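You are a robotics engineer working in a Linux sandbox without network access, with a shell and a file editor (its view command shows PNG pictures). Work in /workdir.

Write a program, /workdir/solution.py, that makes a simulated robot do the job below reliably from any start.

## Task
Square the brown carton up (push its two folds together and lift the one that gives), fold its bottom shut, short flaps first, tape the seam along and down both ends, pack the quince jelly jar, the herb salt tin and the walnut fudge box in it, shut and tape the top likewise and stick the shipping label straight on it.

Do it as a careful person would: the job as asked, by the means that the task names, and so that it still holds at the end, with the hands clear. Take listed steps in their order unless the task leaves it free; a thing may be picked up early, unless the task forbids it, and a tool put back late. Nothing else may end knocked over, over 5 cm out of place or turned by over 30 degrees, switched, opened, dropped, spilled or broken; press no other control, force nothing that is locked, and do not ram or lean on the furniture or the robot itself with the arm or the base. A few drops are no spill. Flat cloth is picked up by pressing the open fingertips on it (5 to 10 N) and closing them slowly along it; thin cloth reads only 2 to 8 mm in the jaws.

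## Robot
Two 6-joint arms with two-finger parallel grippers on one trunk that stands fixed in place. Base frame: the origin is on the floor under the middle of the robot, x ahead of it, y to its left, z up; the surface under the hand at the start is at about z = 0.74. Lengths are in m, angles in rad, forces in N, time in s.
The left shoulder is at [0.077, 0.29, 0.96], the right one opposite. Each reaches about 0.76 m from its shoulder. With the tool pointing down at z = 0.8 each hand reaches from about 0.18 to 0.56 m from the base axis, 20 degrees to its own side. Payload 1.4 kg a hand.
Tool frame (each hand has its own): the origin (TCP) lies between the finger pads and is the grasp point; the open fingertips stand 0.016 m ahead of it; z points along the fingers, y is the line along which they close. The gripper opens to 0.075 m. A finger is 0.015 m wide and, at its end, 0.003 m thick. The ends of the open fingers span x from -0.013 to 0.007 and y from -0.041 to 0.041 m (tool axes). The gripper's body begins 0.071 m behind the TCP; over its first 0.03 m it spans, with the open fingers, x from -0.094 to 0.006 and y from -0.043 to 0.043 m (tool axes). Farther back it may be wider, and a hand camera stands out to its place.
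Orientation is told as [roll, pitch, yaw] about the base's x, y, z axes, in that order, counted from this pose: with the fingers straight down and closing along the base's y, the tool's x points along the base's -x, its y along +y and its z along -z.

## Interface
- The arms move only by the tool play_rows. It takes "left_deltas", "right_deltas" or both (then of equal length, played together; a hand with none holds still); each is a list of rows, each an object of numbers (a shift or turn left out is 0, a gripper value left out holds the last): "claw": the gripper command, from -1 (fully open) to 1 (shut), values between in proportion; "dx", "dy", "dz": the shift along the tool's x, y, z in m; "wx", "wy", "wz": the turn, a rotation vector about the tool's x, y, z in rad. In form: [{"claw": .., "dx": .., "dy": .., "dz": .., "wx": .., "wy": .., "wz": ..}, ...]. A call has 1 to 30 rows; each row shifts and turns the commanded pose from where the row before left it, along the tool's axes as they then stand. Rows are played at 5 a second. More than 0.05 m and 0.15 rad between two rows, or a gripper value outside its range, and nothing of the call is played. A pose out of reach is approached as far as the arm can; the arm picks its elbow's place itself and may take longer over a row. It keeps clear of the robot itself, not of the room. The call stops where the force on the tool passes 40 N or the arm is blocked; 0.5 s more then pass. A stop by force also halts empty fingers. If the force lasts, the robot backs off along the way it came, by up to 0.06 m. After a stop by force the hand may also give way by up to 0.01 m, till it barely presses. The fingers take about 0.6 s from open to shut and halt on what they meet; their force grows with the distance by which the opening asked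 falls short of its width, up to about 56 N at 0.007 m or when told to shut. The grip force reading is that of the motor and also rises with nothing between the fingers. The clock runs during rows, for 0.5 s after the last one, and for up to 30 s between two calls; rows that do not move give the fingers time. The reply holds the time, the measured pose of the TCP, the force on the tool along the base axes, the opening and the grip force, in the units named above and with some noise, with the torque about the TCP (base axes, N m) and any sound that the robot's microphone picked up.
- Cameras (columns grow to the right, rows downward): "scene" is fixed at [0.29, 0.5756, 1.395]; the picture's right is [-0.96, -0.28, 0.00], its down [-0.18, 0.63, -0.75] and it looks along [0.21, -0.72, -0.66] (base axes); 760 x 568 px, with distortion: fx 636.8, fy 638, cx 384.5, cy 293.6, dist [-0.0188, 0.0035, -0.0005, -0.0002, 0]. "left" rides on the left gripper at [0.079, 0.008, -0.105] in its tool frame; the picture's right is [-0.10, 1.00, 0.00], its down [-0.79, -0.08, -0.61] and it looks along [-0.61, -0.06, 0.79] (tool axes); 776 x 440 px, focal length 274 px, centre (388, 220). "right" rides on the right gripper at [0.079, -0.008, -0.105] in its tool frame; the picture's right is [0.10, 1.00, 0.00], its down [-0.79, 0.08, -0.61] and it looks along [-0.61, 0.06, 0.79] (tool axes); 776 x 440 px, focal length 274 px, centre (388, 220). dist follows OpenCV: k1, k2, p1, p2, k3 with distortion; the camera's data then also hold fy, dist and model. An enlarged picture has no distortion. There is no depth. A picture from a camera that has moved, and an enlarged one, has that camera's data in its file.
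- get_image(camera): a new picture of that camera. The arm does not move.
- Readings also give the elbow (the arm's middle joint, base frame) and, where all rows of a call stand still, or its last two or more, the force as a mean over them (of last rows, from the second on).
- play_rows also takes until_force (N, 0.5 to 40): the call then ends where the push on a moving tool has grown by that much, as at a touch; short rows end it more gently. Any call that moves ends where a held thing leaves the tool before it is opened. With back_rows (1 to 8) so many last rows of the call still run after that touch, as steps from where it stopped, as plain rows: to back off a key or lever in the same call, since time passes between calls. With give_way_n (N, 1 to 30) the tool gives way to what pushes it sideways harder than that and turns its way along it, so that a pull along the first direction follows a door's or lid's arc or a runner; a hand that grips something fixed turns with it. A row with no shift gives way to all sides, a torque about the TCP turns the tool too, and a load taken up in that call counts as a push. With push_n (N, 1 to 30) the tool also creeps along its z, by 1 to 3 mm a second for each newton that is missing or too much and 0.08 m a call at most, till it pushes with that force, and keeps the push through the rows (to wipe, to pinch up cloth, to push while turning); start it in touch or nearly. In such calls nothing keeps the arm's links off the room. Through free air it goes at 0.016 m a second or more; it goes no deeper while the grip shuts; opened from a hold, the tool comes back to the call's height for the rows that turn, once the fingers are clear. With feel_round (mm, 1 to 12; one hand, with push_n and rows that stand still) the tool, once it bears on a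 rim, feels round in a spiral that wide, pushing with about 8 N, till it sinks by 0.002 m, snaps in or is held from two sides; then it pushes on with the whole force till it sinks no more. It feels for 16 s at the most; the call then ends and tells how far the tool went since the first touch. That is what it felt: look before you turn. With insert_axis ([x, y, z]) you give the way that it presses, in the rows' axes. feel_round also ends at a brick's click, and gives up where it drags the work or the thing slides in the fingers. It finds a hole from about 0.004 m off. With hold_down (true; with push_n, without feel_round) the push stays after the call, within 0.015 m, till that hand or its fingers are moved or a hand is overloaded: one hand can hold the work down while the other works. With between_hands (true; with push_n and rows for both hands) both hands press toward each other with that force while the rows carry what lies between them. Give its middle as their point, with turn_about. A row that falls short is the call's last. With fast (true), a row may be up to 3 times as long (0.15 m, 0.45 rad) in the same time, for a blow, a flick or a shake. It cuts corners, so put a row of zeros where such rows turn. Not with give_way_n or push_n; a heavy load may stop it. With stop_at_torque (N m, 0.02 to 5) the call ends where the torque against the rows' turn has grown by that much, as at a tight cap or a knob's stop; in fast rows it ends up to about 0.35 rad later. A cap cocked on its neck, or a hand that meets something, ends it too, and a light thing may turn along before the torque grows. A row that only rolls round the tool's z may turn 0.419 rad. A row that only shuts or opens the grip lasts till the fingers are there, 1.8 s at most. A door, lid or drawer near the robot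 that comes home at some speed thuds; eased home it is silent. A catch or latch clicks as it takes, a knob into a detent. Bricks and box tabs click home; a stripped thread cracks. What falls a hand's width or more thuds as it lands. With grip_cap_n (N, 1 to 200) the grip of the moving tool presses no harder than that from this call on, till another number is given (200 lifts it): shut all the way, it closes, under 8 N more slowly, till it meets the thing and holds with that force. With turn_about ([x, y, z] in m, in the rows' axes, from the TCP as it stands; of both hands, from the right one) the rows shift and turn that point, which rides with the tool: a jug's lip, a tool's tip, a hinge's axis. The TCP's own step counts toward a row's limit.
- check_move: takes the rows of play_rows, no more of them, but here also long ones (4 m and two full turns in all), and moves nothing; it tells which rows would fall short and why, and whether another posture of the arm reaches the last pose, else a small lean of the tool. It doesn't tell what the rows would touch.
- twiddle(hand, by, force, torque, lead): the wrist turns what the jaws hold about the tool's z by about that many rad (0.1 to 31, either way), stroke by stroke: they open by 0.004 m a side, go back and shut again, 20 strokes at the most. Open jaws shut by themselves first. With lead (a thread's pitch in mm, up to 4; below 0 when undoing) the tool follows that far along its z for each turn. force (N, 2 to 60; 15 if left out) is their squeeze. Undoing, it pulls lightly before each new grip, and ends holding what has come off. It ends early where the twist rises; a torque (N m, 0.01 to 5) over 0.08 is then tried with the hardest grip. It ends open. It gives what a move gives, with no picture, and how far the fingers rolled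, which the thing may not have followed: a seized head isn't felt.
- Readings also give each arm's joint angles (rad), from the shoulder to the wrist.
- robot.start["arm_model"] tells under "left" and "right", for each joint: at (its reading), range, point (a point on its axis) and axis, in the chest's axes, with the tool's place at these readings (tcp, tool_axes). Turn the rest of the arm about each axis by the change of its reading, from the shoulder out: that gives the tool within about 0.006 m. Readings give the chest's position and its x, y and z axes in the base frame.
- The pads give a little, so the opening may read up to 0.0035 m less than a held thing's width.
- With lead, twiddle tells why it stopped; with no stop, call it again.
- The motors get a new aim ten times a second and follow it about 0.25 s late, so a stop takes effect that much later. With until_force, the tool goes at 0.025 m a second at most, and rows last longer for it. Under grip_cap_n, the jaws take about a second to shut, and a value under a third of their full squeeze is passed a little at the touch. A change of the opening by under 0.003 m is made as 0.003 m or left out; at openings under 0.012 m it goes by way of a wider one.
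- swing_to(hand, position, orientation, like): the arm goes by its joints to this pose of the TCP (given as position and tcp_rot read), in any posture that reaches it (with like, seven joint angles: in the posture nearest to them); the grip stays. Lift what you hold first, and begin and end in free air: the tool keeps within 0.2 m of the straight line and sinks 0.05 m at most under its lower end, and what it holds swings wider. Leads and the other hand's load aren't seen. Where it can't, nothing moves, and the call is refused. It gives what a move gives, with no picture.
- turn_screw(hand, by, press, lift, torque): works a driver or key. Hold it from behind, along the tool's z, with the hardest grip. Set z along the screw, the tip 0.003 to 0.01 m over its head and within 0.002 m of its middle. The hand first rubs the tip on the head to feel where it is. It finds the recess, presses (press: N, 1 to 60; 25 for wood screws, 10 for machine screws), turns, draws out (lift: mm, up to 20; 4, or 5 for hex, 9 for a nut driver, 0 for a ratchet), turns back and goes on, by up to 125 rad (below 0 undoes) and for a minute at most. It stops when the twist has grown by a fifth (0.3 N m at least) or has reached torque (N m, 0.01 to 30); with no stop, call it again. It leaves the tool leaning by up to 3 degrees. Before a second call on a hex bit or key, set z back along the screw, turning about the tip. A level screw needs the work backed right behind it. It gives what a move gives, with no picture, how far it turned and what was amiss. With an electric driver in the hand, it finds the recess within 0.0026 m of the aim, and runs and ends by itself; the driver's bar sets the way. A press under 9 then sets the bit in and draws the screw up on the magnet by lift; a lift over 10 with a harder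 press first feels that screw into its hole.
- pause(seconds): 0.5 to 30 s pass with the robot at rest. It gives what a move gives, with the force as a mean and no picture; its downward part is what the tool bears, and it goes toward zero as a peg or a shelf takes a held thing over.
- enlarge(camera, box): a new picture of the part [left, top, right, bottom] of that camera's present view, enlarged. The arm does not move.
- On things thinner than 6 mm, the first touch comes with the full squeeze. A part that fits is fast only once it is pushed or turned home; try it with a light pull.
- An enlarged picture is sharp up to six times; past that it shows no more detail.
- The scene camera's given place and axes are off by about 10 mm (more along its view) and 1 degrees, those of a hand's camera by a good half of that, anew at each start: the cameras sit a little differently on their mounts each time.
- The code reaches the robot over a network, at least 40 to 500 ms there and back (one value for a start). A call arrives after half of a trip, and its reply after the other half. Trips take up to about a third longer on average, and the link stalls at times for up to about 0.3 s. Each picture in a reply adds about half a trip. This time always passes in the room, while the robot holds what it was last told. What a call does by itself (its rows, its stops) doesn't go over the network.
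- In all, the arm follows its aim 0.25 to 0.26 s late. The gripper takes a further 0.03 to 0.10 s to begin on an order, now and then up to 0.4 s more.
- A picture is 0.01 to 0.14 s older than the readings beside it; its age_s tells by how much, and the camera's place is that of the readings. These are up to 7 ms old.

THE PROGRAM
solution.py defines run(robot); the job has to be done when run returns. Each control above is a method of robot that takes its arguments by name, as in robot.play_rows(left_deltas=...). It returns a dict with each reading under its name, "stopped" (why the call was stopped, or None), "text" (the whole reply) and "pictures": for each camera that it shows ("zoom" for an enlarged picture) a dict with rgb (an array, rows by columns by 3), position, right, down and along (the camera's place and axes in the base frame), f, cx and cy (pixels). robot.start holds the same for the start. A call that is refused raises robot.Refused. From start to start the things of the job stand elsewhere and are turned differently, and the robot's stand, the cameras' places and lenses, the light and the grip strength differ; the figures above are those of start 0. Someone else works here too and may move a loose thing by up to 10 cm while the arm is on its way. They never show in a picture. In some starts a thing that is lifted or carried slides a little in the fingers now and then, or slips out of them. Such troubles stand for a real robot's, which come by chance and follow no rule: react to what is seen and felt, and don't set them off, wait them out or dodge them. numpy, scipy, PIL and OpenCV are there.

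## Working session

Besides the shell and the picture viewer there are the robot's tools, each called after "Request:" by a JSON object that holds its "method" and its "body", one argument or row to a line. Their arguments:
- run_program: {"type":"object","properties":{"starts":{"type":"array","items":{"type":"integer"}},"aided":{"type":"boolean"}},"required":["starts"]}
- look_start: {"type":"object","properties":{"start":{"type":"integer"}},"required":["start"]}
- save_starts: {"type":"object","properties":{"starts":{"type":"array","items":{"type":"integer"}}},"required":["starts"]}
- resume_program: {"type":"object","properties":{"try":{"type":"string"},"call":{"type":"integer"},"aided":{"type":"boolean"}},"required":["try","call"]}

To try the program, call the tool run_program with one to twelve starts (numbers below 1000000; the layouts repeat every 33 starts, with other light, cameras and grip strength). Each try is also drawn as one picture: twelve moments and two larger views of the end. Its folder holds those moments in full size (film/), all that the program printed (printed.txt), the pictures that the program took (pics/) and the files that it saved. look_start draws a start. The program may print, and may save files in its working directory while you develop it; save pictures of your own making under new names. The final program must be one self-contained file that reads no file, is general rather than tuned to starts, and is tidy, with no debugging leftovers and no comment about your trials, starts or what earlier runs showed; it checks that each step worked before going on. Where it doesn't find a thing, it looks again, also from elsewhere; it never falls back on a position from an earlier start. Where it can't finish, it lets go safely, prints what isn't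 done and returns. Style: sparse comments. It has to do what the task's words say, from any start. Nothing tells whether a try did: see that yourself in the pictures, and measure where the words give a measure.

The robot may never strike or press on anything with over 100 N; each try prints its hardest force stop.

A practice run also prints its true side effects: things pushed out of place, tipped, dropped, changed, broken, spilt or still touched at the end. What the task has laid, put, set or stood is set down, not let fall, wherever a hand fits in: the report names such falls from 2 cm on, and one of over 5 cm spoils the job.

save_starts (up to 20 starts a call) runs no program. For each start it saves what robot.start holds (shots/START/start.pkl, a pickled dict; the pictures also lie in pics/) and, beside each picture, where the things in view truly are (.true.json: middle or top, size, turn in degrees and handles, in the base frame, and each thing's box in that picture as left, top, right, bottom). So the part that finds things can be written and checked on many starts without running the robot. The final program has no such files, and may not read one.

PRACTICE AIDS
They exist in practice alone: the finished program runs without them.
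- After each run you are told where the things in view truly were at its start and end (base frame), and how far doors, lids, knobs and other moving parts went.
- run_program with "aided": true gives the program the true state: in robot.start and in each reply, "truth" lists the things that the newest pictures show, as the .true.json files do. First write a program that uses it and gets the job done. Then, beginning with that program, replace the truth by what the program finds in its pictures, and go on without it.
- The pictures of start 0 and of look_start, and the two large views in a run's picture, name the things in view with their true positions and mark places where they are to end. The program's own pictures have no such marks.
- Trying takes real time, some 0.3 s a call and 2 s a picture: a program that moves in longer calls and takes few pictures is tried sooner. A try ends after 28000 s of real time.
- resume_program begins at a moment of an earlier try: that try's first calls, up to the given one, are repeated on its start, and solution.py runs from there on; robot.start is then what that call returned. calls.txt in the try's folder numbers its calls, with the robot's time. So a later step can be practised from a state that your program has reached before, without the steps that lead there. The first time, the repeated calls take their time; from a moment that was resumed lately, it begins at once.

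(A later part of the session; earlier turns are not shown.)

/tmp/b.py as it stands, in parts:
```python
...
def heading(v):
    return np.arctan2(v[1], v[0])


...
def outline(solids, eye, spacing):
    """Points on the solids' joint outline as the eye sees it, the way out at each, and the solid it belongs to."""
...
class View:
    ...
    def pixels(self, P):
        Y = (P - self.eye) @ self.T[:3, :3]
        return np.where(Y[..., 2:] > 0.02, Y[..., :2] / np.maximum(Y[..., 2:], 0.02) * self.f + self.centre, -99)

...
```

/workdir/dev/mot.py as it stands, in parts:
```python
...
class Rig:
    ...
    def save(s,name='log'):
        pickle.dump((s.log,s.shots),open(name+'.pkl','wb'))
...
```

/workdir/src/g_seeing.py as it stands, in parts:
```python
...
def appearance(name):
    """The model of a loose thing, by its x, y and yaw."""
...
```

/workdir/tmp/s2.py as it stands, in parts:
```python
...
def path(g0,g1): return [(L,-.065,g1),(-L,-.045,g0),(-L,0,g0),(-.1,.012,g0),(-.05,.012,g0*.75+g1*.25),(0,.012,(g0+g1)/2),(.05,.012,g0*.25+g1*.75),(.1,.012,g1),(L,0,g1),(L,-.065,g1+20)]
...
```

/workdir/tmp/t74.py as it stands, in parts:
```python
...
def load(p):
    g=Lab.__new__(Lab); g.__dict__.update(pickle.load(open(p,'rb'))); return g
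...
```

View /workdir/runs/112_start123/film.png

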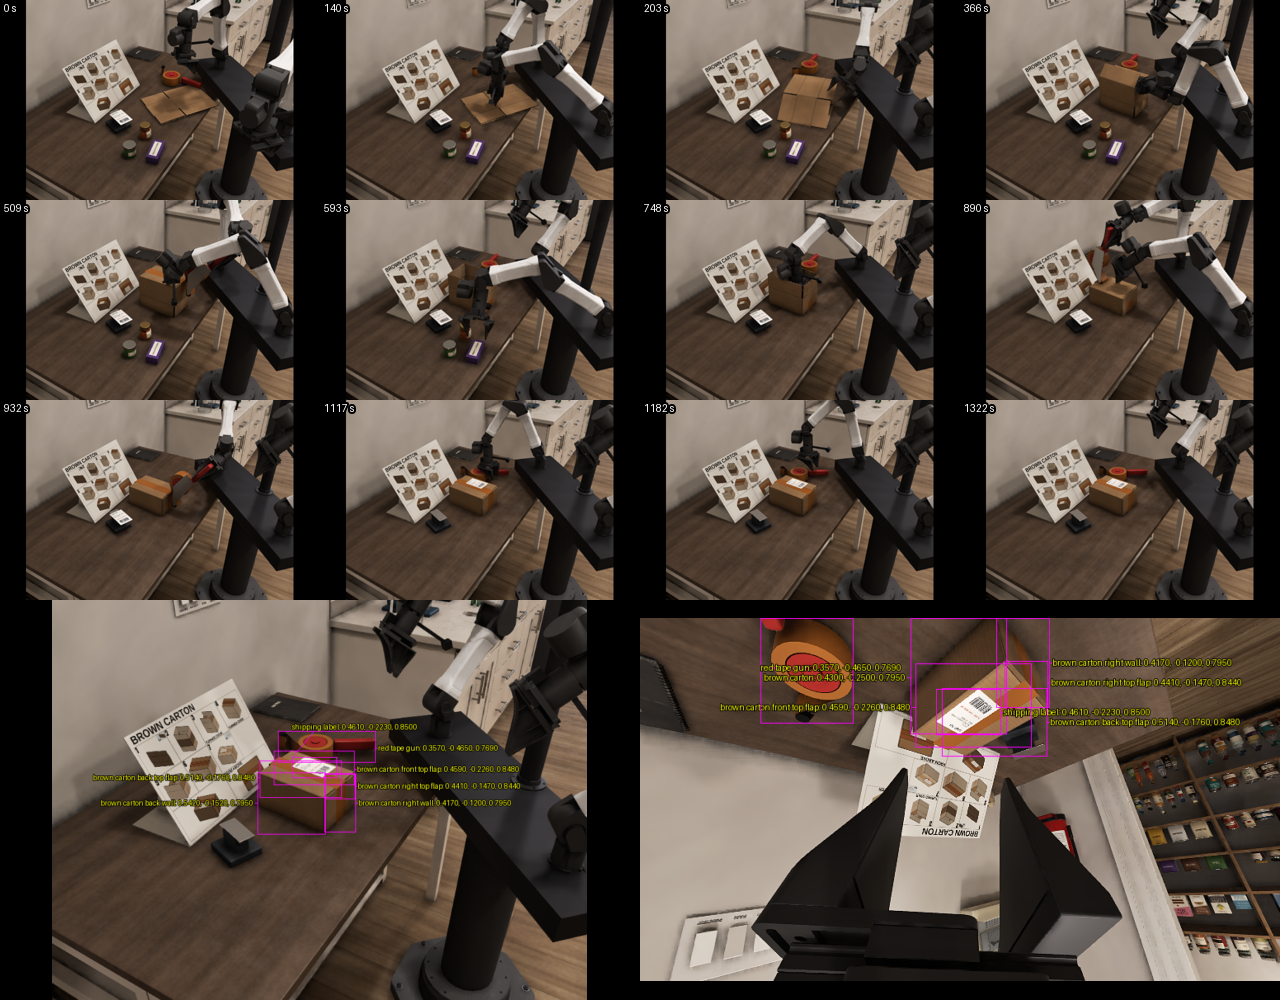

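```bash
cd /workdir && cat src/e_camera.py && sed -n 1,80p src/d_things.py && sed -n 1,135p src/g_seeing.py
```

```text
# ---------------------------------------------------------------- pictures

def camera_pose(data):
    u, _, v = np.linalg.svd(np.c_[data['right'], data['down'], data['along']])
    return pose(u @ v, data['position'])


def polygon(solid):
    _, half, radius = solid
    if not radius:
        return half[:2] * [[1, 1], [-1, 1], [-1, -1], [1, -1]]
    return rings([0, 0], radius + half[0], [0], 24)[:, :2]


def pierces(solids, eye, rays):
    """Which of the rays from the eye meet a solid."""
    hit = np.zeros(len(rays), bool)
    for solid in solids:
        frame, half, _ = solid
        corners = polygon(solid)
        outward = unit(np.cross(np.c_[np.roll(corners, -1, 0) - corners, np.zeros(len(corners))], EZ))
        normals = np.vstack([outward, EZ, -EZ])
        room = np.r_[(outward[:, :2] * corners).sum(1), half[2], half[2]] - normals @ apply(frame, eye)
        slope = normals @ frame[:3, :3] @ rays.T
        t = room[:, None] / np.where(slope == 0, 1e-12, slope)
        hit |= np.where(slope < 0, t, 0).max(0) < np.where(slope >= 0, t, np.inf).min(0)
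    return hit


def outline(solids, eye, spacing):
    """Points on the solids' joint outline as the eye sees it, the way out at each, and the solid it belongs to."""
    points, directions, owners = [], [], []
    for k, solid in enumerate(solids):
        flat = polygon(solid)
        low, high = (apply(inv(solid[0]), np.c_[flat, np.full(len(flat), s * solid[1][2])]) for s in (-1, 1))
        starts = np.vstack([low, high, low])
        spans = np.vstack([np.roll(low, -1, 0), np.roll(high, -1, 0), high]) - starts
        counts = np.round(np.linalg.norm(spans, axis=1) / spacing + 0.25 * bool(solid[2])).astype(int)
        edge = np.repeat(np.arange(len(counts)), counts)
        part = (np.arange(len(edge)) - (np.cumsum(counts) - counts)[edge] + 0.5) / counts[edge]
        points.append(starts[edge] + spans[edge] * part[:, None])
        directions.append(spans[edge])
        owners.append(np.full(len(edge), k))
    P = np.vstack(points)
    side = unit(np.cross(np.vstack(directions), P - eye))
    one, other = (pierces(solids, eye, P + s * 1e-4 * side - eye) for s in (1, -1))
    keep = one != other
    return P[keep], np.where(one[:, None], -side, side)[keep], np.concatenate(owners)[keep]


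class View:
    """A picture as logarithms (red over green, green over blue, lightness), without what the robot hides."""

    def __init__(self, camera, data, T, blockers):
        self.camera, self.T, self.rgb = camera, T, data['rgb']
        self.f, self.centre = data['f'], np.array([data['cx'], data['cy']]) - 0.5
        height, width = self.rgb.shape[:2]
        rows, columns = grid(np.arange(1.5, height, 4), np.arange(1.5, width, 4))
        hidden = pierces(blockers, self.eye, self.rays(np.c_[columns, rows]) @ T[:3, :3].T)
        hidden = cv2.dilate(hidden.reshape(len(set(rows)), -1).astype(np.uint8), np.ones((3, 3)))
        self.free = cv2.resize(hidden, (width, height), interpolation=cv2.INTER_NEAREST) == 0
        red, green, blue = np.log(cv2.GaussianBlur(self.rgb.astype(np.float32), (0, 0), 0.6) + 4).transpose(2, 0, 1)
        self.colour = np.dstack([red - green, green - blue, (red + green + blue) / 3])
        self.colour[~self.free] = np.nan

    @property
    def eye(self):
        return self.T[:3, 3]

    def rays(self, pixels):
        return np.c_[(pixels - self.centre) / self.f, np.ones(len(pixels))]

    def pixels(self, P):
        Y = (P - self.eye) @ self.T[:3, :3]
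        return np.where(Y[..., 2:] > 0.02, Y[..., :2] / np.maximum(Y[..., 2:], 0.02) * self.f + self.centre, -99)

    def pixel_size(self, P):
        return np.linalg.norm(P - self.eye, axis=-1) / self.f

    def tinted(self, tint, blur=0.0):
        F = self.colour @ np.float32(tint)
        if blur > 0.8:
            weight = cv2.GaussianBlur(self.free.astype(np.float32), (0, 0), blur)
            F = np.where(self.free, cv2.GaussianBlur(np.nan_to_num(F), (0, 0), blur) / (weight + 1e-6), np.nan)
        return F

    def read(self, F, P, order=1):
        return map_coordinates(F, np.moveaxis(self.pixels(P)[..., ::-1], -1, 0), order=order, cval=np.nan)

    def edges(self, solids, tint, reach):
        """Outline points in view, their ways out, solids, and how far out the tint drops (nan where it doesn't)."""
        P, side, owner = outline(solids, self.eye, 0.006)
        if not len(P):
            return P, side, owner, np.zeros(0)
        half = np.maximum(reach / 5, 1.6 * self.pixel_size(P))[:, None, None]
        F = self.tinted(tint, 0.35 * np.median(half[:, 0, 0] / self.pixel_size(P)))
        across = np.linspace(-reach, reach, 25)
        line = P[:, None] + across[:, None] * side[:, None]
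        along = unit(np.cross(side, P - self.eye))[:, None] * 0.0015
        drop = sum(self.read(F, line + k * along - half * side[:, None]) -
                   self.read(F, line + k * along + half * side[:, None]) for k in (-1, 0, 1)) / 3
        seen = np.isfinite(drop[:, 9:16]).all(1)
        drop = drop[seen]
        k = np.clip(np.nan_to_num(np.minimum(drop, 1 + drop / 9) * (1 - 0.4 * (across / reach) ** 2)).argmax(1), 3, 21)
        near = np.take_along_axis(drop, k[:, None] + np.arange(-3, 4), 1)
        peak = np.nan_to_num(near).argmax(1)
        a, b, c = np.take_along_axis(near, np.clip(peak, 1, 5)[:, None] + np.arange(-1, 2), 1).T
        offset = across[k + peak - 3] + (a - c) / np.minimum(a - 2 * b + c, -1e-9) * reach / 24
        return P[seen], side[seen], owner[seen], np.where((b > 0.35) & (b >= a) & (b >= c), offset, np.nan)


def scan(views, model, guesses, radius, step):
    """The best of the guesses (x, y, ...), each shifted all over a disc, and how much of its outline is there.

    model(guess) lists the parts of a thing, each as its solids and the tint under which they stand out.
    """
    dx, dy = grid(*[np.arange(-round(radius / step), round(radius / step) + 1) * step] * 2)
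    shifts = np.c_[dx, dy, 0 * dx][np.hypot(dx, dy) <= radius + 1e-6]
    middle = np.r_[guesses[0][:2], TABLE]
    maps = [[view.tinted(tint, 0.35 * step / view.pixel_size(middle)) for view in views]
            for _, tint in model(guesses[0])]
    best = (-1, guesses[0])
    for x in guesses:
        found, seen = 0, 25
        for (solids, _), pictures in zip(model(x), maps):
            for view, F in zip(views, pictures):
                P, side, _ = (part[::1 + len(part) // 40] for part in outline(solids, view.eye, 0.008))
                inner, outer = (view.read(F, P + s * step * side + shifts[:, None], 0) for s in (-0.9, 0.9))
                drop = np.clip(inner - outer, -0.5, 1) - 0.6 * np.clip(np.abs(inner - outer) - 3, 0, 1)
                found, seen = found + np.nansum(drop, 1), seen + np.isfinite(drop).sum(1)
        k = np.argmax(found / seen)
        if (found / seen)[k] > best[0]:
            best = ((found / seen)[k], np.r_[x[:2] + shifts[k, :2], x[2:]])
    return best[1], best[0]


def fit(views, model, x, spread, reaches=(.012, .008, .004, .003)):
    """Fits a model's outline to the views. Returns its numbers, the share of outline found, and their errors."""
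    x, first, prior = np.array(x, float), np.array(x, float), np.array(spread) ** -2.0
    for reach in reaches:
        slopes, offsets, weights = [], [], []
        for (solids, tint), *others in zip(model(x), *(model(x + d) for d in np.eye(len(x)) * 1e-5)):
            moves = [inv(np.array([s[0] for s in other])) @ np.array([s[0] for s in solids]) for other, _ in others]
            for view in views:
                P, side, owner, offset = view.edges(solids, tint, reach)
                slopes.append(np.array([((M[owner, :3, :3] @ P[..., None])[..., 0] + M[owner, :3, 3] - P) * side
                                        for M in moves]).sum(-1).T / 1e-5)
                offsets.append(offset)
                weights.append(np.full(len(P), 0.0012 ** -2 * 8 / (30 + len(P))))
        J, offset, weight = np.vstack(slopes), np.concatenate(offsets), np.concatenate(weights)
        weight, offset = np.where(np.isfinite(offset), weight, 0), np.nan_to_num(offset, nan=1.0)
        step = np.zeros(len(x))
        for _ in range(6):
            w = weight / (1 + ((offset - J @ step) / (reach / 3 + 0.0005)) ** 2) ** 2
            H = J.T @ (J * w[:, None]) + np.diag(prior)
            step = np.linalg.solve(H, J.T @ (w * offset) + prior * (first - x))
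        x = x + step
    share = (np.abs(offset - J @ step) < 0.0025).sum() / (len(offset) + 5)
    return x, share, np.sqrt(np.diag(np.linalg.inv(H)))


def view_pose(rig, hand, target, direction, distance, spread=24):
    """A free pose from which the hand's camera sees the target, beside the fingers, along about that direction."""
    arm = rig[hand]
    sight = axes(direction, [.3, .5, .1])
    sights, cost = variants(sight, (sight[:, 0], spread), (sight[:, 1], spread), weight=0.6)
    sights, cost = sights[::3], cost[::3]
    u, v, roll = grid((-.5, 0, .5), (-.45, -.25), rad(np.arange(0, 360, 20)))
    inside = rz(roll) @ np.array([axes([a, b, 1], EX).T for a, b in zip(u, v)])
    cameras = pose(sights[:, None] @ inside, (target - sights[:, :, 2] * distance)[:, None])
    options = cameras.reshape(-1, 4, 4) @ inv(arm.mount @ arm.lens)
    cost = (cost[:, None] + abs(u) * 0.2).ravel()
    cost += 0.05 * np.abs(arm.angles(options) - arm.angles(arm.aim)).max(1) + 9 * (options[:, 0, 3] < 0.23)
    points = np.vstack([hand_points(OPEN), arm.load])
    return options[arm.select('look', options, [(np.eye(4), rig.solids(hand))], points, cost, 0.03)]
# ---------------------------------------------------------------- the things

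LONG, SHORT, CARD, FLAP = 0.21, 0.145, 0.0035, 0.0735
CREASE = {'front': 0.053, 'right': 0.049, 'back': 0.053, 'left': 0.049}
ENDS = {'bottom': -1, 'top': 1}
LID = 0.053 + CARD / 2
FRONT, BACK = ('front', 'bottom'), ('back', 'bottom')
SHORTS = (('right', 'bottom'), ('left', 'bottom'))


class Carton:
    """Frame: middle of the front wall's outside; x to the right wall, y to the top, z to the back wall."""

    def __init__(self, frame, angle, flaps=None):
        self.frame, self.angle, self.flaps = frame, angle, dict(flaps or {})

    def but(self, frame=None, angle=None, flaps=None):
        return Carton(self.frame if frame is None else frame, self.angle if angle is None else angle,
                      {**self.flaps, **(flaps or {})})

    def wall(self, name):
        """Frame on the inside of a wall, at the fold where it begins (x along it, z inward), and its length."""
        turn, x, up, length = {'front': (0, -1, 0, LONG), 'right': (self.angle, 1, 0, SHORT),
                               'back': (np.pi, 1, 1, LONG), 'left': (np.pi + self.angle, -1, 1, SHORT)}[name]
        fold = np.array([x * LONG / 2, 0, CARD]) + up * SHORT * ry(-self.angle)[:, 0]
        return self.frame @ pose(ry(-turn), fold), length

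    def flap(self, name, end, angle=None):
        """Frame in the middle of a flap's crease: y toward its free edge, z to its inner side."""
        W, length = self.wall(name)
        angle = self.flaps.get((name, end), 0) if angle is None else angle
        return W @ pose(rz(np.pi * (end == 'bottom')) @ rx(angle), [length / 2, ENDS[end] * CREASE[name], -CARD / 2])

    def panels(self):
        """Name, frame and two opposite corners of each piece of card."""
        for name, half in CREASE.items():
            W, length = self.wall(name)
            yield name, W, [0, -half, -CARD], [length, half, 0]
            for end in ENDS:
                yield (name, end), self.flap(name, end), [CARD - length / 2, 0, -CARD / 2], \
                    [length / 2 - CARD, FLAP, CARD / 2]

    def solids(self, without=()):
        return {str(name): box(T, lo, hi) for name, T, lo, hi in self.panels() if name not in without}

    def points(self):
        return np.vstack([apply(T, shell(lo, [*hi[:2], lo[2]], 0.035)) for _, T, lo, hi in self.panels()])

    def resting(self):
        return self.but(raised(self.frame, TABLE - self.points()[:, 2].min()))

    def upright(self):
        """Whether it stands on a shut end."""
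        return self.flaps.get(('front', 'top')) == np.pi / 2

    def middle(self):
        return apply(self.frame, EZ * CARD + SHORT / 2 * ry(-self.angle)[:, 0])

    def lid(self):
        """Frame on the shut 'bottom': x along the seam to the right wall, y to the back wall, z outward."""
        return pose(self.frame[:3, :3] @ rx(np.pi / 2), self.middle() - self.frame[:3, 1] * LID)

    def folded(self, front, back, short=None):
        """The same carton with its 'bottom' flaps folded by so many degrees."""
        shorts = {} if short is None else dict.fromkeys(SHORTS, rad(short))
        return self.but(flaps={FRONT: rad(front), BACK: rad(back), **shorts})


def standing(x, y, yaw, angle=np.pi / 2, upright=False):
    """The carton on end. Its upper end is called 'bottom'; the lower one is shut once it is turned for packing."""
    c = Carton(pose(rz(yaw) @ rx(-np.pi / 2)), angle, {(name, 'top'): upright * np.pi / 2 for name in CREASE})
    return c.but(shift([x, y, TABLE + (LID if upright else CREASE['front'] + FLAP)] - c.middle()) @ c.frame)


GOODS = {'box': (.11, .05, .036), 'jar': (.054, .054, .075), 'tin': (.052, .052, .06)}
LYING = {f'lying {name}': pose(ry(np.pi / 2), [-GOODS[name][2] / 2, 0, GOODS[name][0] / 2]) for name in ('jar', 'tin')}
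ROLLER = np.array([.1415, -.0505, .029])
LABEL, LABEL_HEIGHT = np.array([0.1, 0.064]), 0.075


# ---------------------------------------------------------------- seeing the things

# Weights on a view's colours under which each kind of surface stands out from the table by about 1.
CARDBOARD, LIT_CARDBOARD = (1, 4.4, .6), (0, 1.5, 1.2)
PURPLE, GOLD, GREEN, RED, LIGHT = (0, -1.5, 0), (-.5, 1.5, 1), (-2.5, .3, 0), (1, -1, 0), (0, -.5, 1)
FLAT = rad(2)


def plate(T, lo, hi, z):
    return box(T, [*lo, z - 1e-4], [*hi, z])


def disc(T, radius, z):
    return cylinder(T, radius, z - 1e-4, z)


def flat_carton(x):
    panels = Carton(planar(*x), FLAT).panels()
    return [([plate(T, lo[:2], hi[:2], lo[2]) for name, T, lo, hi in panels if np.ravel(name)[0] in ('left', 'back')],
             LIT_CARDBOARD)]


def gun_face(T):
    handle = box(T, [-.152, -.027, .014], [-.023, -.007, .044])
    return [([handle, disc(T @ shift([.037, .008, 0]), .0365, .053)], RED)]


def gun_ring(T):
    """The dark gap between the tape roll and its hub."""
    hub = T @ shift([.038, .009, 0])
    return [([disc(hub, .0363, .053)], (0, 0, 1)), ([disc(hub, .0383, .054)], (0, 0, -1))]


def appearance(name):
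    """The model of a loose thing, by its x, y and yaw."""
    def model(x):
        T = planar(*x) @ LYING.get(name, np.eye(4))
        if name == 'box':
            return [(list(solids_of(name, T).values()), PURPLE)]
        if name in ('jar', 'lying jar'):
            lid, body = cylinder(T, .0228, .06, .075), cylinder(T, .026, .004, .054)
            return [([lid, body], (.3, 1, 1)), ([lid if name in LYING else disc(T, .0228, .074)], GOLD)]
        if name == 'lying tin':
            lid, body = cylinder(T, .0265, .047, .06), cylinder(T, .0255, 0, .047)
            return [([body], (-2, 0, .3)), ([lid, body], (-2, 0, 1))]
        if name == 'tin':
            return [([disc(T, .0265, .059)], (0, 0, 1.3)), ([cylinder(T, .0255, 0, .04)], GREEN)]
        if name == 'gun':
            return gun_face(T)
        return [([plate(T, -LABEL / 2, LABEL / 2, LABEL_HEIGHT)], LIGHT)]
    return model


SYMMETRY = {'box': np.pi, 'jar': 0, 'tin': 0, 'gun': 2 * np.pi, 'label': np.pi, **dict.fromkeys(LYING, 2 * np.pi)}


def find(views, name, middle, radius):
    """Looks for a thing all over a disc. Returns its x, y and yaw, and the share of its outline that is there."""
    model, step = appearance(name), 0.008
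    yaws = np.arange(0, SYMMETRY[name] + 1e-6, rad(8 if name == 'gun' else 15))
    x = scan(views, model, [(*middle, yaw) for yaw in yaws], radius, step)[0]
    return fit(views, model, x, (.02, .02, .2 if SYMMETRY[name] else 1e-6))[:2]


def find_flat(views):
    """The flat carton's x, y and yaw; the slots between its flaps tell which way round it lies."""
    def sheet(x):
        return [([plate(planar(*x), [-.177, -.125], [.177, .125], .01)], CARDBOARD)]

    def slot_darkness(x):
        P = np.stack(np.meshgrid(np.arange(.02, .06, .002), np.arange(.065, .11, .005), [.011]), -1)[:, :, 0]
        light = np.array([view.read(view.colour[..., 2], apply(planar(*x), P * [1, end, 1])).mean(0)
                          for view in views for end in ENDS.values()])
        return np.nansum(np.median(light, 1) - light.min(1))

    x, score = scan(views[::2], sheet, [(.45, -.17, yaw) for yaw in rad(np.arange(0, 180, 8))], 0.3, 0.016)
    need(score > 0.3, 'the flat carton is not to be seen')
    x = fit(views, sheet, x, (.03, .03, .2), (.02, .012))[0]
    ways = [np.r_[x[:2] - rz(yaw)[:2, 0] * SHORT / 2, yaw] for yaw in (x[2], x[2] - np.pi)]
    return fit(views, flat_carton, max(ways, key=slot_darkness), (.03, .03, .2))[0]


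def fit_carton(views, c, radius):
    """Fits the carton's place and folds. Returns it, the share of its outline that is there, and the error left."""
    middle, flat = c.middle(), c.angle == FLAT
    loose = [(name, end) for name in CREASE for end in ENDS if not flat and c.flaps.get((name, end)) != np.pi / 2]
    stiff = flat or len(loose) < 8
    spread = [.02, .02, .15, 1e-4 if flat else .02 if stiff else .15]
    spread += [.2 if end == 'bottom' else .06 for _, end in loose]

    def shaped(x):
        return c.but(planar(*x[:3], 0) @ shift(-middle * [1, 1, 0]) @ c.frame, c.angle + x[3] * (not flat),
                     {key: c.flaps.get(key, 0) + bend for key, bend in zip(loose, x[4:])})

    def model(x):
        s = shaped(x)
        if flat:
            return flat_carton([*s.frame[:2, 3], heading(s.frame[:3, 0])])
        return [(list(s.solids().values()), CARDBOARD)]

    x = np.r_[middle[:2], np.zeros(len(spread) - 2)]
    if radius:
        for turns, reach, step in ((np.arange(-40, 41, 8), radius, .015), (np.arange(-8, 9, 4), .04, .008)):
            x = scan(views, model, [x + turn * np.eye(len(x))[2] for turn in rad(turns)], reach, step)[0]
    x, share, errors = fit(views, model, x, spread, (.02, .012, .008, .005, .004))
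    return shaped(x), share, np.linalg.norm(errors[:4] * [1, 1, .1, .07])


def short_of_flap(view, C, tip):
    """How far the flat carton's upper flap begins beyond a fingertip, along the carton's y."""
    eye, tip = apply(inv(C), [view.eye, tip])
    level = eye + (tip - eye) * (eye[2] - 0.0095) / (eye[2] - tip[2])
    offsets = np.arange(-160, 141) / 4000
    P = apply(C, level + np.stack(np.meshgrid(np.arange(-.04, -.009, .002), offsets, [0]), -1)[:, :, 0])
    light, tan = (np.ma.masked_invalid(view.read(view.tinted(tint), P)).mean(1).filled(np.nan)
                  for tint in ((0, 0, 1), (0, 3, .5)))
    line = np.minimum(np.roll(light, 8), np.roll(light, -8)) - light
    score = line + np.roll(line, 30) + np.roll(tan, 18) - np.roll(tan, 42)
    return offsets[45 + np.nan_to_num(score[45:-10], nan=-9).argmax()]


def plan_view(views, things):
    """Cells on the table's plane, and how much lighter than the table each mostly looks (nan at known things)."""
    cells = np.stack(np.meshgrid(np.arange(10, 90) / 100, np.arange(-100, 55) / 100, [TABLE]), -1)[:, :, 0]
    known = [solid for solids in things.values() for solid in solids.values()]
    away = np.min([distance(solid, cells + EZ * z) for solid in known for z in (.005, .03)], 0)
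    beside = np.min([distance(solid, cells) for solid in things['carton'].values()], 0) < 0.06
    layers = []
    for camera in {view.camera for view in views}:
        light = np.array([np.where(pierces(known, view.eye, cells.reshape(-1, 3) - view.eye).reshape(away.shape),
                                   np.nan, view.read(view.tinted((0, 1, 1), 1.5), cells, 0))
                          for view in views if view.camera == camera])
        layers += list(light - np.nanmedian(light[:, beside & (away > 0.02)]))
    return cells, np.where(away > 0.025, np.ma.median(np.ma.masked_invalid(layers), 0).filled(np.nan), np.nan)
```

```bash
cd /workdir && cat dev/lab.py && ls runs/112_start123/see_* | tail -30 && sed -n '/^\[672/,/^\[704/p' runs/112_start123/log.txt | cut -c1-200
```

```text
"""Development harness: loads src/*.py, adds truth-based looking, marks and prints."""
import os, sys, glob, pickle, time
for _f in sorted(glob.glob('/workdir/src/[a-z]_*.py')): exec(compile(open(_f).read(), _f, 'exec'))
np.set_printoptions(precision=3, suppress=True, linewidth=220)
DRY = bool(os.environ.get('DRY')); deg = np.degrees
def mm(v): return np.round(np.asarray(v)*1000).astype(int)
def true_carton(things):
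    """Carton from one picture's truth."""
    t = {x['name'].replace('brown carton ', ''): x for x in things}
    w = [v['now'] if 'back' not in k else 180-v['now'] for k, v in t.items() if k.endswith('wall')]
    if not w: return None
    c = Carton(np.eye(4), rad(w[0])); P = []; Q = []; A = []; B = []
    for k, v in t.items():
        s = k.split()
        if k == 'brown carton': P.append(EZ*CARD/2); Q.append(v['centre'])
        elif s[-1] == 'wall':
            W, L = c.wall(s[0]); P.append(apply(W, [L/2, 0, -CARD/2])); Q.append(v['centre']); A.append(-EY); B.append(v['axis'])
        elif s[-1] == 'flap':
            F = c.flap(s[0], s[1], 0); P.append(F[:3, 3]); Q.append(v['pivot']); A.append(F[:3, 0]); B.append(v['axis']); c.flaps[s[0], s[1]] = rad(v['now'])
    P, Q = np.array(P), np.array(Q); R = Rotation.align_vectors(np.r_[Q-Q.mean(0), np.array(B)*.07], np.r_[P-P.mean(0), np.array(A)*.07])[0].as_matrix()
    c.frame = pose(R, Q.mean(0)-R@P.mean(0)); return c
def describe(c):
    R = c.frame[:3, :3]
    return (f"mid={mm(c.middle())} x={R[:,0].round(2)} y={R[:,1].round(2)} wall={deg(c.angle):.1f} " +
            ' '.join(f'{k[0][0]}{k[1][0]}={deg(a):.0f}' for k, a in sorted(c.flaps.items(), key=lambda a: a[0][::-1]) if abs(a) > .03))
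def why(arm, H, stages, P, grace=0.):
    for F, S, *f in stages:
        q, m = arm.solve(F@H); lean = leaning(arm.hand, q, f[0])-q if f else 0.; d = {k: arm.clearance(q[None], P, {k: v}, grace, .03, lean)[0] for k, v in S.items()}; k = min(d, key=d.get)
        print(f'     p={mm((F@H)[:3,3])} z={(F@H)[:3,2].round(2)} q={q.round(2)} m={m:.2f} {k} {d[k]*1000:.0f}')
def canon(c, packed=None):
    """True carton relabelled so that its upper end is 'bottom' and x points to the left."""
    if abs(c.frame[2,1])<.7: return c
    M=c.middle(); R=c.frame[:3,:3]; fl=dict(c.flaps); ang=c.angle; sw={'front':'back','back':'front','left':'right','right':'left','top':'bottom','bottom':'top'}
    if R[2,1]>0: R=R@rx(np.pi); ang=np.pi-ang; fl={(sw[n] if n in('front','back') else n,sw[e]):a for (n,e),a in fl.items()}
    if R[1,0]<0: R=R@ry(np.pi); fl={(sw[n],e):a for (n,e),a in fl.items()}
    n=Carton(pose(R),ang,fl); return n.but(shift(M-n.middle())@n.frame)

NAMES={'box':'walnut fudge box','jar':'quince jelly jar','tin':'herb salt tin','gun':'red tape gun','label':'shipping label'}
OPT=dict(cheat=False,debug=True,quiet=False,roller=1)
def _getstate(v): return {k:x for k,x in v.__dict__.items() if k!='colour'}
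def _setstate(v,d):
    v.__dict__.update(d); red,green,blue=np.log(cv2.GaussianBlur(v.rgb.astype(np.float32),(0,0),.6)+4).transpose(2,0,1)
    v.colour=np.dstack([red-green,green-blue,(red+green+blue)/3]); v.colour[~v.free]=np.nan
View.__getstate__=_getstate; View.__setstate__=_setstate
def caller(k=2): return sys._getframe(k).f_code.co_name
def cdiff(c,t):
    d=logr(c.frame[:3,:3]@t.frame[:3,:3].T); fl=[f'{k[0][0]}{k[1][0]}{deg(c.flaps.get(k,0)-a):+.0f}' for k,a in t.flaps.items() if abs(c.flaps.get(k,0)-a)>.1]
    e=(c.middle()-t.middle())*1000; bad=np.linalg.norm(e)>6 or np.linalg.norm(d)>.06 or abs(c.angle-t.angle)>.08
    return f"err={e.round(1)} rot={deg(d).round(1)} wall{deg(c.angle-t.angle):+.1f} {' '.join(fl)}",bad
class Lab(Job):
    def __init__(s, robot):
        s.n=0; s.t=0; s.truth={}; s.tc=None; s.M=np.eye(4); s.fits=[]; s.take(robot.start); Job.__init__(s,robot)
    def take(s,r):
        if r.get('truth') and not DRY:
            for t in r['truth']: s.truth[t['name']]=t
            s.tc=true_carton(r['truth']) or s.tc
    def true(s): return canon(s.tc.but(s.M@s.tc.frame))
    def true_place(s,name):
        t=s.truth[NAMES[name]]; return s.M@planar(*t['centre'][:2],rad(t['yaw']+90*(name=='label')))
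    def call(s,name,**k):
        r=Job.call(s,name,**k); s.n+=1; s.take(r)
        if name=='play_rows' and not DRY:
            with open('joints.pkl','ab') as f:
                for h,a in s.arms.items():
                    if h+'_deltas' in k: q=ik(h,a.read)[0]; pickle.dump(dict(n=s.n,hand=h,cmd=ik(h,a.command)[0],read=q,aim=a.angles(a.aim),at=a.joints(),give=a.give(q,a.push),lag=a.lag,push=a.push,weight=a.weight,rows=len(k[h+'_deltas']),F=r[h+'_force'],who=caller(4)+'.'+caller(3)),f)
        if OPT.get('w') and name=='play_rows' and 'right_deltas' in k: print('    w',s.n,caller(4),caller(3),len(k['right_deltas']),r['right_width'],r['right_grip_force'],mm(s['right'].now()[:3,3]))
        if any('out of reach' in k for k in r): print('  SHORT',s.n,caller(4),caller(5),[k for k in r if 'out of reach' in k][0][:150])
        if 'left_position' in r:
            s.r=r; s.t=r['time']; extra=[l for l in r['text'].split('\n') if l.strip() and not l.startswith(('time','left_','right_','chest','left joints','right joints','stops so far'))]
            if extra: print('  TEXT',s.n,' / '.join(extra)[:200])
        return r
    def play(s,paths,jaws=None,pushes=None,**o):
        if DRY:
            out={}
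            for h,p in paths.items():
                a=s[h]; q=a.angles(np.array(p[::2]+p[-1:])); P=np.vstack([hand_points(np.ravel((jaws or {}).get(h,a.jaws))[-1]),a.load])
                push=np.reshape((pushes or {}).get(h,a.push),(-1,3))[-1]; lean=np.zeros(q.shape); lean[-1]=a.give(q[-1],push)
                for k,v in s.solids(None if len(paths)==2 else h,['carton']).items():
                    if k not in('table','load') and (d:=a.clearance(q,P[:len(P)-len(a.load)*k.startswith('told')],{k:v},lean=lean).min())<.003 and not (k.split()[0] in NAMES and k.split()[0]==getattr(s,'cur',0)): out[h[0]+':'+k]=int(d*1000)
            if len(paths)==2:
                d=min(s['right'].clearance(s['right'].angles(paths['right'][min(i,len(paths['right'])-1)])[None],s['right'].points(),s['left'].solids(paths['left'][min(i,len(paths['left'])-1)],s['left'].jaws))[0] for i in range(0,max(map(len,paths.values())),2))
                if d<.005: out['arms']=int(d*1000)
            f=sys._getframe(1)
            while f.f_code.co_name in('move','press','grip','settle','together','play'): f=f.f_back
            if out: print('  CLOSE',f.f_code.co_name,f.f_lineno,out)
        Job.play(s,paths,jaws,pushes,**o)
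        if DRY:
            for h,w in (jaws or {}).items():
                if np.ravel(w)[-1]==0:
                    f=sys._getframe(1); W=.002
                    while f:
                        if f.f_code.co_name=='take': W=GRIPS[f.f_locals['name']][0]
                        f=f.f_back
                    s[h].width=s.robot.w[h]=W
    def survey(s):
        if not DRY:
            Job.survey(s); print('  found',*[f"{k} {mm((s.places[k]-s.true_place(k))[:2,3])}" for k in NAMES if NAMES[k] in s.truth],'table',mm(s.table[:2,3]),deg(heading(s.table[:3,0])).round(),s.width,len(s.things['others'])); return
        L=pickle.load(open('/workdir/dev/layouts.pkl','rb'))[s.robot.n]; s.believe(Carton(L['carton'],FLAT)); s.table,s.width,s.things['others']=L['table']
        for k in NAMES: s.note(k,L[k])
        R=np.random.default_rng(s.robot.n+100*int(os.environ.get('SEED',0)))
        for h in HANDS:
            if os.environ.get('SEED'):
                o=rad(np.clip(R.normal(size=6)*[.3,.3,.4,4,1.8,3.3],-7.5,7.5)); s[h].adjust(o,shift(fk(h,PLAIN)[:3,3]-fk(h,PLAIN+o)[:3,3]+R.normal(size=3)*.003))
            s.robot.T[h]=s[h].read=ASIDE[h]; s[h].aim=s[h].tool(s[h].joints()); s[h].sync()
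        if os.environ.get('SEED'): print('off',*[deg(s[h].offsets[3:5]).round().astype(int) for h in HANDS])
    def debug_cal(s,x,a,b):
        t=s.truth['brown carton']; s.M=planar(*x[-3:])@inv(planar(*t['centre'][:2],rad(t['yaw'])))
        print(f'  cal {np.median(abs(a)):.2f} {np.median(abs(b)):.2f}',*[f'{deg(y[:6]).round(1)} {mm(y[12:17])}' for y in np.split(x[:-3],2)],'flat',mm(x[-3:-1]),deg(x[-1]).round(),'off',mm(x[-3:-1]-t['centre'][:2]),(deg(x[-1])-t['yaw']).round(1))
    def see(s,name,hand,**k):
        s.cur=name
        if DRY:
            if k: s.visit(hand,s.places[name][:3,3]+EZ*.04,[.4,0,-1],.22)
            return s.places[name]
        s.truth.pop(NAMES[name],None); before=s.places[name]; s.seen=[]
        try: G=Job.see(s,name,hand,**k)
        finally: pickle.dump((s.seen,name,before,s.true_place(name) if NAMES[name] in s.truth else None),open(f'see_{s.n:03}.pkl','wb'))
        if NAMES[name] in s.truth:
            T=s.true_place(name); print(f'[{s.n} {s.t:.0f}s] {caller()} {name} at',mm(G[:2,3]),'moved',mm((G-before)[:2,3]),'err',((G-T)[:2,3]*1000).round(1),deg(wrap(heading(G[:3,0])-heading(T[:3,0]),SYMMETRY[name] or 1e-9)).round(1),'tilt',s.truth[NAMES[name]].get('tilt'),len(s.seen))
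        return G
    def view(s,*a,**k):
        if DRY: return None
        v=Job.view(s,*a,**k); s.seen=getattr(s,'seen',[])[-7:]+[v]; return v
    def debug_fit(s,views,guesses,radius,c,share,error):
        s.fits.append(f"{''.join(v.camera[0] for v in views)}:{share:.2f}/{error*1000:.1f}"); s.last=(views,guesses,radius)
    def see_carton(s,*guesses,**k):
        if DRY: s.believe(guesses[0]); return s.carton
        who=caller(3) if caller() in('review','confirm') else caller(); who+='?'*(caller()=='confirm')
        s.fits=[]
        try: c=Job.see_carton(s,*guesses,**k)
        except Failed:
            if not OPT['cheat']: raise
            c=guesses[0]
        finally: pickle.dump((*s.last,s.true()),open(f'fit_{s.n:03}.pkl','wb'))
        t=s.true(); text,bad=cdiff(c,t); print(f'[{s.n} {s.t:.0f}s]',who,describe(t),'|',text,*s.fits,'BAD'*int(bad))
        if bad and OPT['cheat']:
            g=min(guesses,key=lambda g:gap(g.frame,t.frame)[1]+abs(g.angle-t.angle)); s.believe(g.but(t.frame,t.angle if g.angle!=FLAT else None,{k:a for k,a in t.flaps.items() if g.flaps.get(k)!=np.pi/2}))
        return s.carton
    def debug(s,tag):
        if tag.startswith('HITCH'): print(f'[{s.n} {s.t:.0f}s]',tag); assert not DRY,tag
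        if DRY or not OPT['debug']: return
        s.call('get_image',camera='scene'); c=s.true(); F=c.lid() if abs(c.frame[2,1])>.7 else c.frame
        print(f'[{s.n} {s.t:.0f}s] ({tag})',describe(c),*[f"{h[0]}:{mm(apply(inv(F)@s[h].now(),s[h].point))} e={mm(F[:3,:3].T@(apply(s[h].now(),s[h].point)-apply(s[h].aim,s[h].point)))}" for h in HANDS])
    def debug_roller(s,lid,H,place,along,up):
        if DRY or not OPT['roller']: return
        R=s['right']; G=R.now()@inv(H); r=s.r; t=''
        if OPT['roller']==2 or OPT['roller']==3 and tuple(place[:2]) in((-120.5,-24),(0,12),(120.5,-33)):
            s.truth.pop(NAMES['gun'],None); s.call('get_image',camera='scene'); g=s.truth.get(NAMES['gun'])
            if g:
                L=s.true().lid(); c,h=apply(s.M,g['centre']),apply(s.M,g['handles'][0]); Q=Rotation.align_vectors([h-c,G[:3,2]],[[-.094,-.017,0],EZ],[np.inf,1])[0].as_matrix()
                t=f"true {mm(apply(inv(L),c+Q@(ROLLER-[0,0,.029])))} slip {deg(logr(G[:3,:3].T@Q)).round(0)} tilt {g['tilt']} lid {mm((inv(lid)@L)[:3,3])}"
        print(f"   {s.n} {np.array([*place,along,up])} at {mm(apply(inv(lid)@G,ROLLER))} w {R.width*1000:.1f} F {(lid[:3,:3].T@r['right_force']).round(0)}",t)
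    def debug_hold(s,view,T,H,x,share,width):
        print(f'  hold {s.n}',mm((inv(BACKHAND)@H)[:3,3]),(x*[1000,1000,57.3,1000]).round(1),f'{share:.2f} w {width*1000:.1f} {s["right"].width*1000:.1f}'); pickle.dump((view,T,H),open(f'hold_{s.n:03}.pkl','wb'))
    def debug_tape(s,views,F,lengths):
        print('  tape',''.join(v.camera[0] for v in views),tape_cover(views,F,lengths)); pickle.dump((views,F,lengths,s.true()),open(f'tape_{s.n:03}_{len(lengths)}_{lengths[0]*1000:.0f}.pkl','wb'))
    def debug_label(s,views,L,x,share,errors):
        t=s.truth.get(NAMES['label']); print('  label',''.join(v.camera[0] for v in views),(x*[1000,1000,57,1000,57,57]).round(1),f'{share:.2f}',(errors[:3]*[1000,1000,57]).round(1),'true',mm(apply(s.M,t['centre'])-L[:3,3]),deg(wrap(rad(t['yaw']+90)+heading(s.M[:3,0])-heading(L[:3,0]),np.pi)).round(1),t['tilt'])
        pickle.dump((views,L),open(f'label_{s.n:03}.pkl','wb'))
    def mark(s,name):
        if not DRY: pickle.dump({k:v for k,v in s.__dict__.items() if k not in('robot','seen','last','r')},open(f'mark_{name}.pkl','wb')); print('MARK',name,'call',s.n)
def describe(c):
    R=c.frame[:3,:3]
    return (f"{mm(c.middle())} yaw={deg(heading(R[:,0])):.0f} up={R[2,1]:.2f} wall={deg(c.angle):.1f} "+' '.join(f'{k[0][0]}{k[1][0]}={deg(a):.0f}' for k,a in sorted(c.flaps.items(),key=lambda a:a[0][::-1]) if abs(a)>.05 and not(k[1]=='top' and abs(a-1.57)<.1)))
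_best_of=Limb.best_of
def best_of(arm,options,*a,**k):
    i,m=_best_of(arm,options,*a,**k); f=sys._getframe(1)
    if (f.f_code.co_name=='select' or (f.f_code.co_name=='choose' and f.f_locals['spread'] is None)) and m<(.45 if OPT["quiet"] else OPT.get("low",.5)):
        T=a[0][0][0]@(options[i] if np.ndim(options)==3 else options[0,i]); print(f"  low {arm.hand[0]} {f.f_locals['what']}: m={m:.2f} z={T[:3,2].round(2)}")
        if m<OPT.get('why',.2) and np.ndim(options)==3 and not OPT['quiet']: why(arm,options[i],a[0],a[1],a[4] if len(a)>4 else 0.)
    return i,m
Limb.best_of=best_of
if DRY: short_of_flap=lambda *a:.004
def start(robot,steps,mark=None):
    if not DRY: sys.stdout=open('log.txt','w',buffering=1)
    if mark:
        g=Lab.__new__(Lab); g.__dict__.update(pickle.load(open(f'/workdir/runs/{mark}.pkl','rb'))); g.robot=robot
        if DRY: robot.T={h:g[h].command for h in HANDS}; robot.w={h:g[h].width for h in HANDS}
    else: g=Lab(robot)
    for k in steps:
        try:
            g.expect()
            if callable(k): k(g)
            else: STEPS[k][1](g); g.mark(f's{k}')
        except Failed as e:
            print('FAILED',k,e)
            if DRY and not OPT['quiet']: raise
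            break
    return g
if DRY:
    taped=lambda rig: [rig.travel(**{h:view_pose(rig,h,apply(rig.carton.lid(),[w*.1085,0,-.025]),-w*rig.carton.lid()[:3,0]-.7*EZ,.26)}) or rig.travel(**{h:b}) for h,w,b in (('right',-1,rig['right'].aim),('left',1,rig['left'].aim))]
    see_label=lambda rig,L,loose:(np.eye(4),1)
    def see_hold(rig,H,x=None):
        y=np.array([0,0,0 if x is None else rad(float(os.environ.get('TILT',0))),0]); note_hold(rig['right'],'gun',slid(H,y)); rig['right'].point=apply(inv(slid(H,y)),ROLLER); rig.sounds=type('L',(list,),{'clear':lambda s:None})(['rip']); return y
    Arm.realign=lambda s:None
    _now=Arm.now; Arm.now=lambda s: s.aim if hasattr(s,'aim') else _now(s)
def torques(g,F):
    for h in HANDS:
        a=g[h]; qc=ik(h,a.command)[0]; qr=ik(h,a.read)[0]; R=F[:3,:3].T
        print(f'     {h[0]} cmd-read',mm(qc-qr),'ff',mm(a.give(qr,a.push)),'lag',a.lag.round(1),'miss',mm(a.angles(a.aim)-a.joints()),'F',(R@g.r[h+'_force']).round(0))
runs/112_start123/see_428.pkl
runs/112_start123/see_431.pkl
runs/112_start123/see_446.pkl
runs/112_start123/see_458.pkl
runs/112_start123/see_461.pkl
runs/112_start123/see_549.pkl
runs/112_start123/see_611.pkl
runs/112_start123/see_625.pkl
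runs/112_start123/see_672.pkl
runs/112_start123/see_688.pkl
runs/112_start123/see_693.pkl
runs/112_start123/see_702.pkl
runs/112_start123/see_704.pkl
runs/112_start123/see_713.pkl
runs/112_start123/see_722.pkl
runs/112_start123/see_740.pkl
runs/112_start123/see_747.pkl
runs/112_start123/see_753.pkl
runs/112_start123/see_761.pkl
runs/112_start123/see_768.pkl
runs/112_start123/see_788.pkl
runs/112_start123/see_796.pkl
runs/112_start123/see_805.pkl
runs/112_start123/see_814.pkl
runs/112_start123/see_822.pkl
runs/112_start123/see_840.pkl
runs/112_start123/see_847.pkl
runs/112_start123/see_855.pkl
runs/112_start123/see_864.pkl
runs/112_start123/see_870.pkl
[672 1052s] take gun at [ 277 -583] moved [ 0 -1] err [-3.7 -1. ] 0.0 tilt 0 1
  TEXT 676 stopped in row 13 (right hand): the held thing left the tool; the commanded pose is now the measured one
[676 1060s] HITCH the arm was stopped (stopped in row 13 (right hand): the held thing left the tool; the commanded pose is now the measured one)
[677 1060s] (HITCH the arm was stopped (stopped in row 13 (right hand): the held thing left the tool; the commanded pose is now the measured one)) [ 485 -201  795] yaw=131 up=-1.00 wall=91.0 bb=90 fb=
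Starting afresh, since the arm was stopped (stopped in row 13 (right hand): the held thing left the tool; the commanded pose is now the measured one).
[688 1079s] let_be gun at [ 342 -411] moved [  4 -21] err [ 4.6 16.9] -28.2 tilt 0 1
[691 1079s] persist [ 485 -201  795] yaw=131 up=-1.00 wall=91.0 bb=90 fb=90 lb=90 rb=90 | err=[-0.5 -0.8 -0.3] rot=[ 0.   0.  -0.4] wall-0.2  slr:0.62/1.6 
[693 1082s] take gun at [ 342 -412] moved [-1  0] err [ 3.9 16.6] -28.3 tilt 0 1
[702 1093s] take gun at [ 350 -431] moved [  8 -19] err [ 1.8 21.3] -32.8 tilt 0 1
[704 1094s] take gun at [ 351 -432] moved [ 1 -1] err [ 3.1 20.4] -32.7 tilt 0 1
```

```bash
cd /workdir && cat > tmp/t90.py <<'E'
import sys,os; sys.path.insert(0,'/workdir/dev')
from lab import *
import lab
from PIL import Image, ImageDraw
ims=[]
for f in sys.argv[1:]:
    views,name,before,true=pickle.load(open(f,'rb'))
    x=np.r_[before[:2,3],heading(before[:3,0])]; t=np.r_[true[:2,3],heading(true[:3,0])]
    a,sa,ea=fit(views,appearance(name),x,(.02,.02,.2)); b,sb,eb=fit(views,appearance(name),t,(.02,.02,.2))
    print(f,len(views),'from guess',(a-t)*[1000,1000,57],round(sa,2),ea*[1000,1000,57],'from truth',(b-t)*[1000,1000,57],round(sb,2),eb*[1000,1000,57])
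    v=views[-1]; im=Image.fromarray(v.rgb); d=ImageDraw.Draw(im)
    for y,col in ((a,'yellow'),(b,'cyan')):
        for s,_ in appearance(name)(y):
            for p in v.pixels(outline(s,v.eye,.004)[0]): d.ellipse([p[0]-1,p[1]-1,p[0]+1,p[1]+1],fill=col)
    ims.append(im)
W=Image.new('RGB',(776*2,440*((len(ims)+1)//2)))
for k,im in enumerate(ims): W.paste(im,(776*(k%2),440*(k//2)))
W.save('tmp/m.png')
E
python tmp/t90.py runs/112_start123/see_{688,693,704,747}.pkl
```

```text
runs/112_start123/see_688.pkl 1 from guess [  4.594  16.926 -28.067] 0.77 [3.141 5.024 8.732] from truth [-1.021 -1.388  0.952] 0.91 [0.872 1.308 1.967]
runs/112_start123/see_693.pkl 1 from guess [  3.888  16.616 -28.176] 0.55 [3.46  5.388 9.359] from truth [-1.586 -1.083 -0.064] 0.94 [1.032 0.94  0.622]
runs/112_start123/see_704.pkl 1 from guess [  3.129  20.435 -32.524] 0.55 [3.669 5.276 9.382] from truth [-3.182 -0.252  0.51 ] 0.91 [1.05  0.96  0.647]
runs/112_start123/see_747.pkl 1 from guess [  1.916  21.989 -35.535] 0.58 [3.733 5.219 9.367] from truth [-4.889 -0.186 -0.09 ] 0.87 [1.081 0.96  0.676]
```

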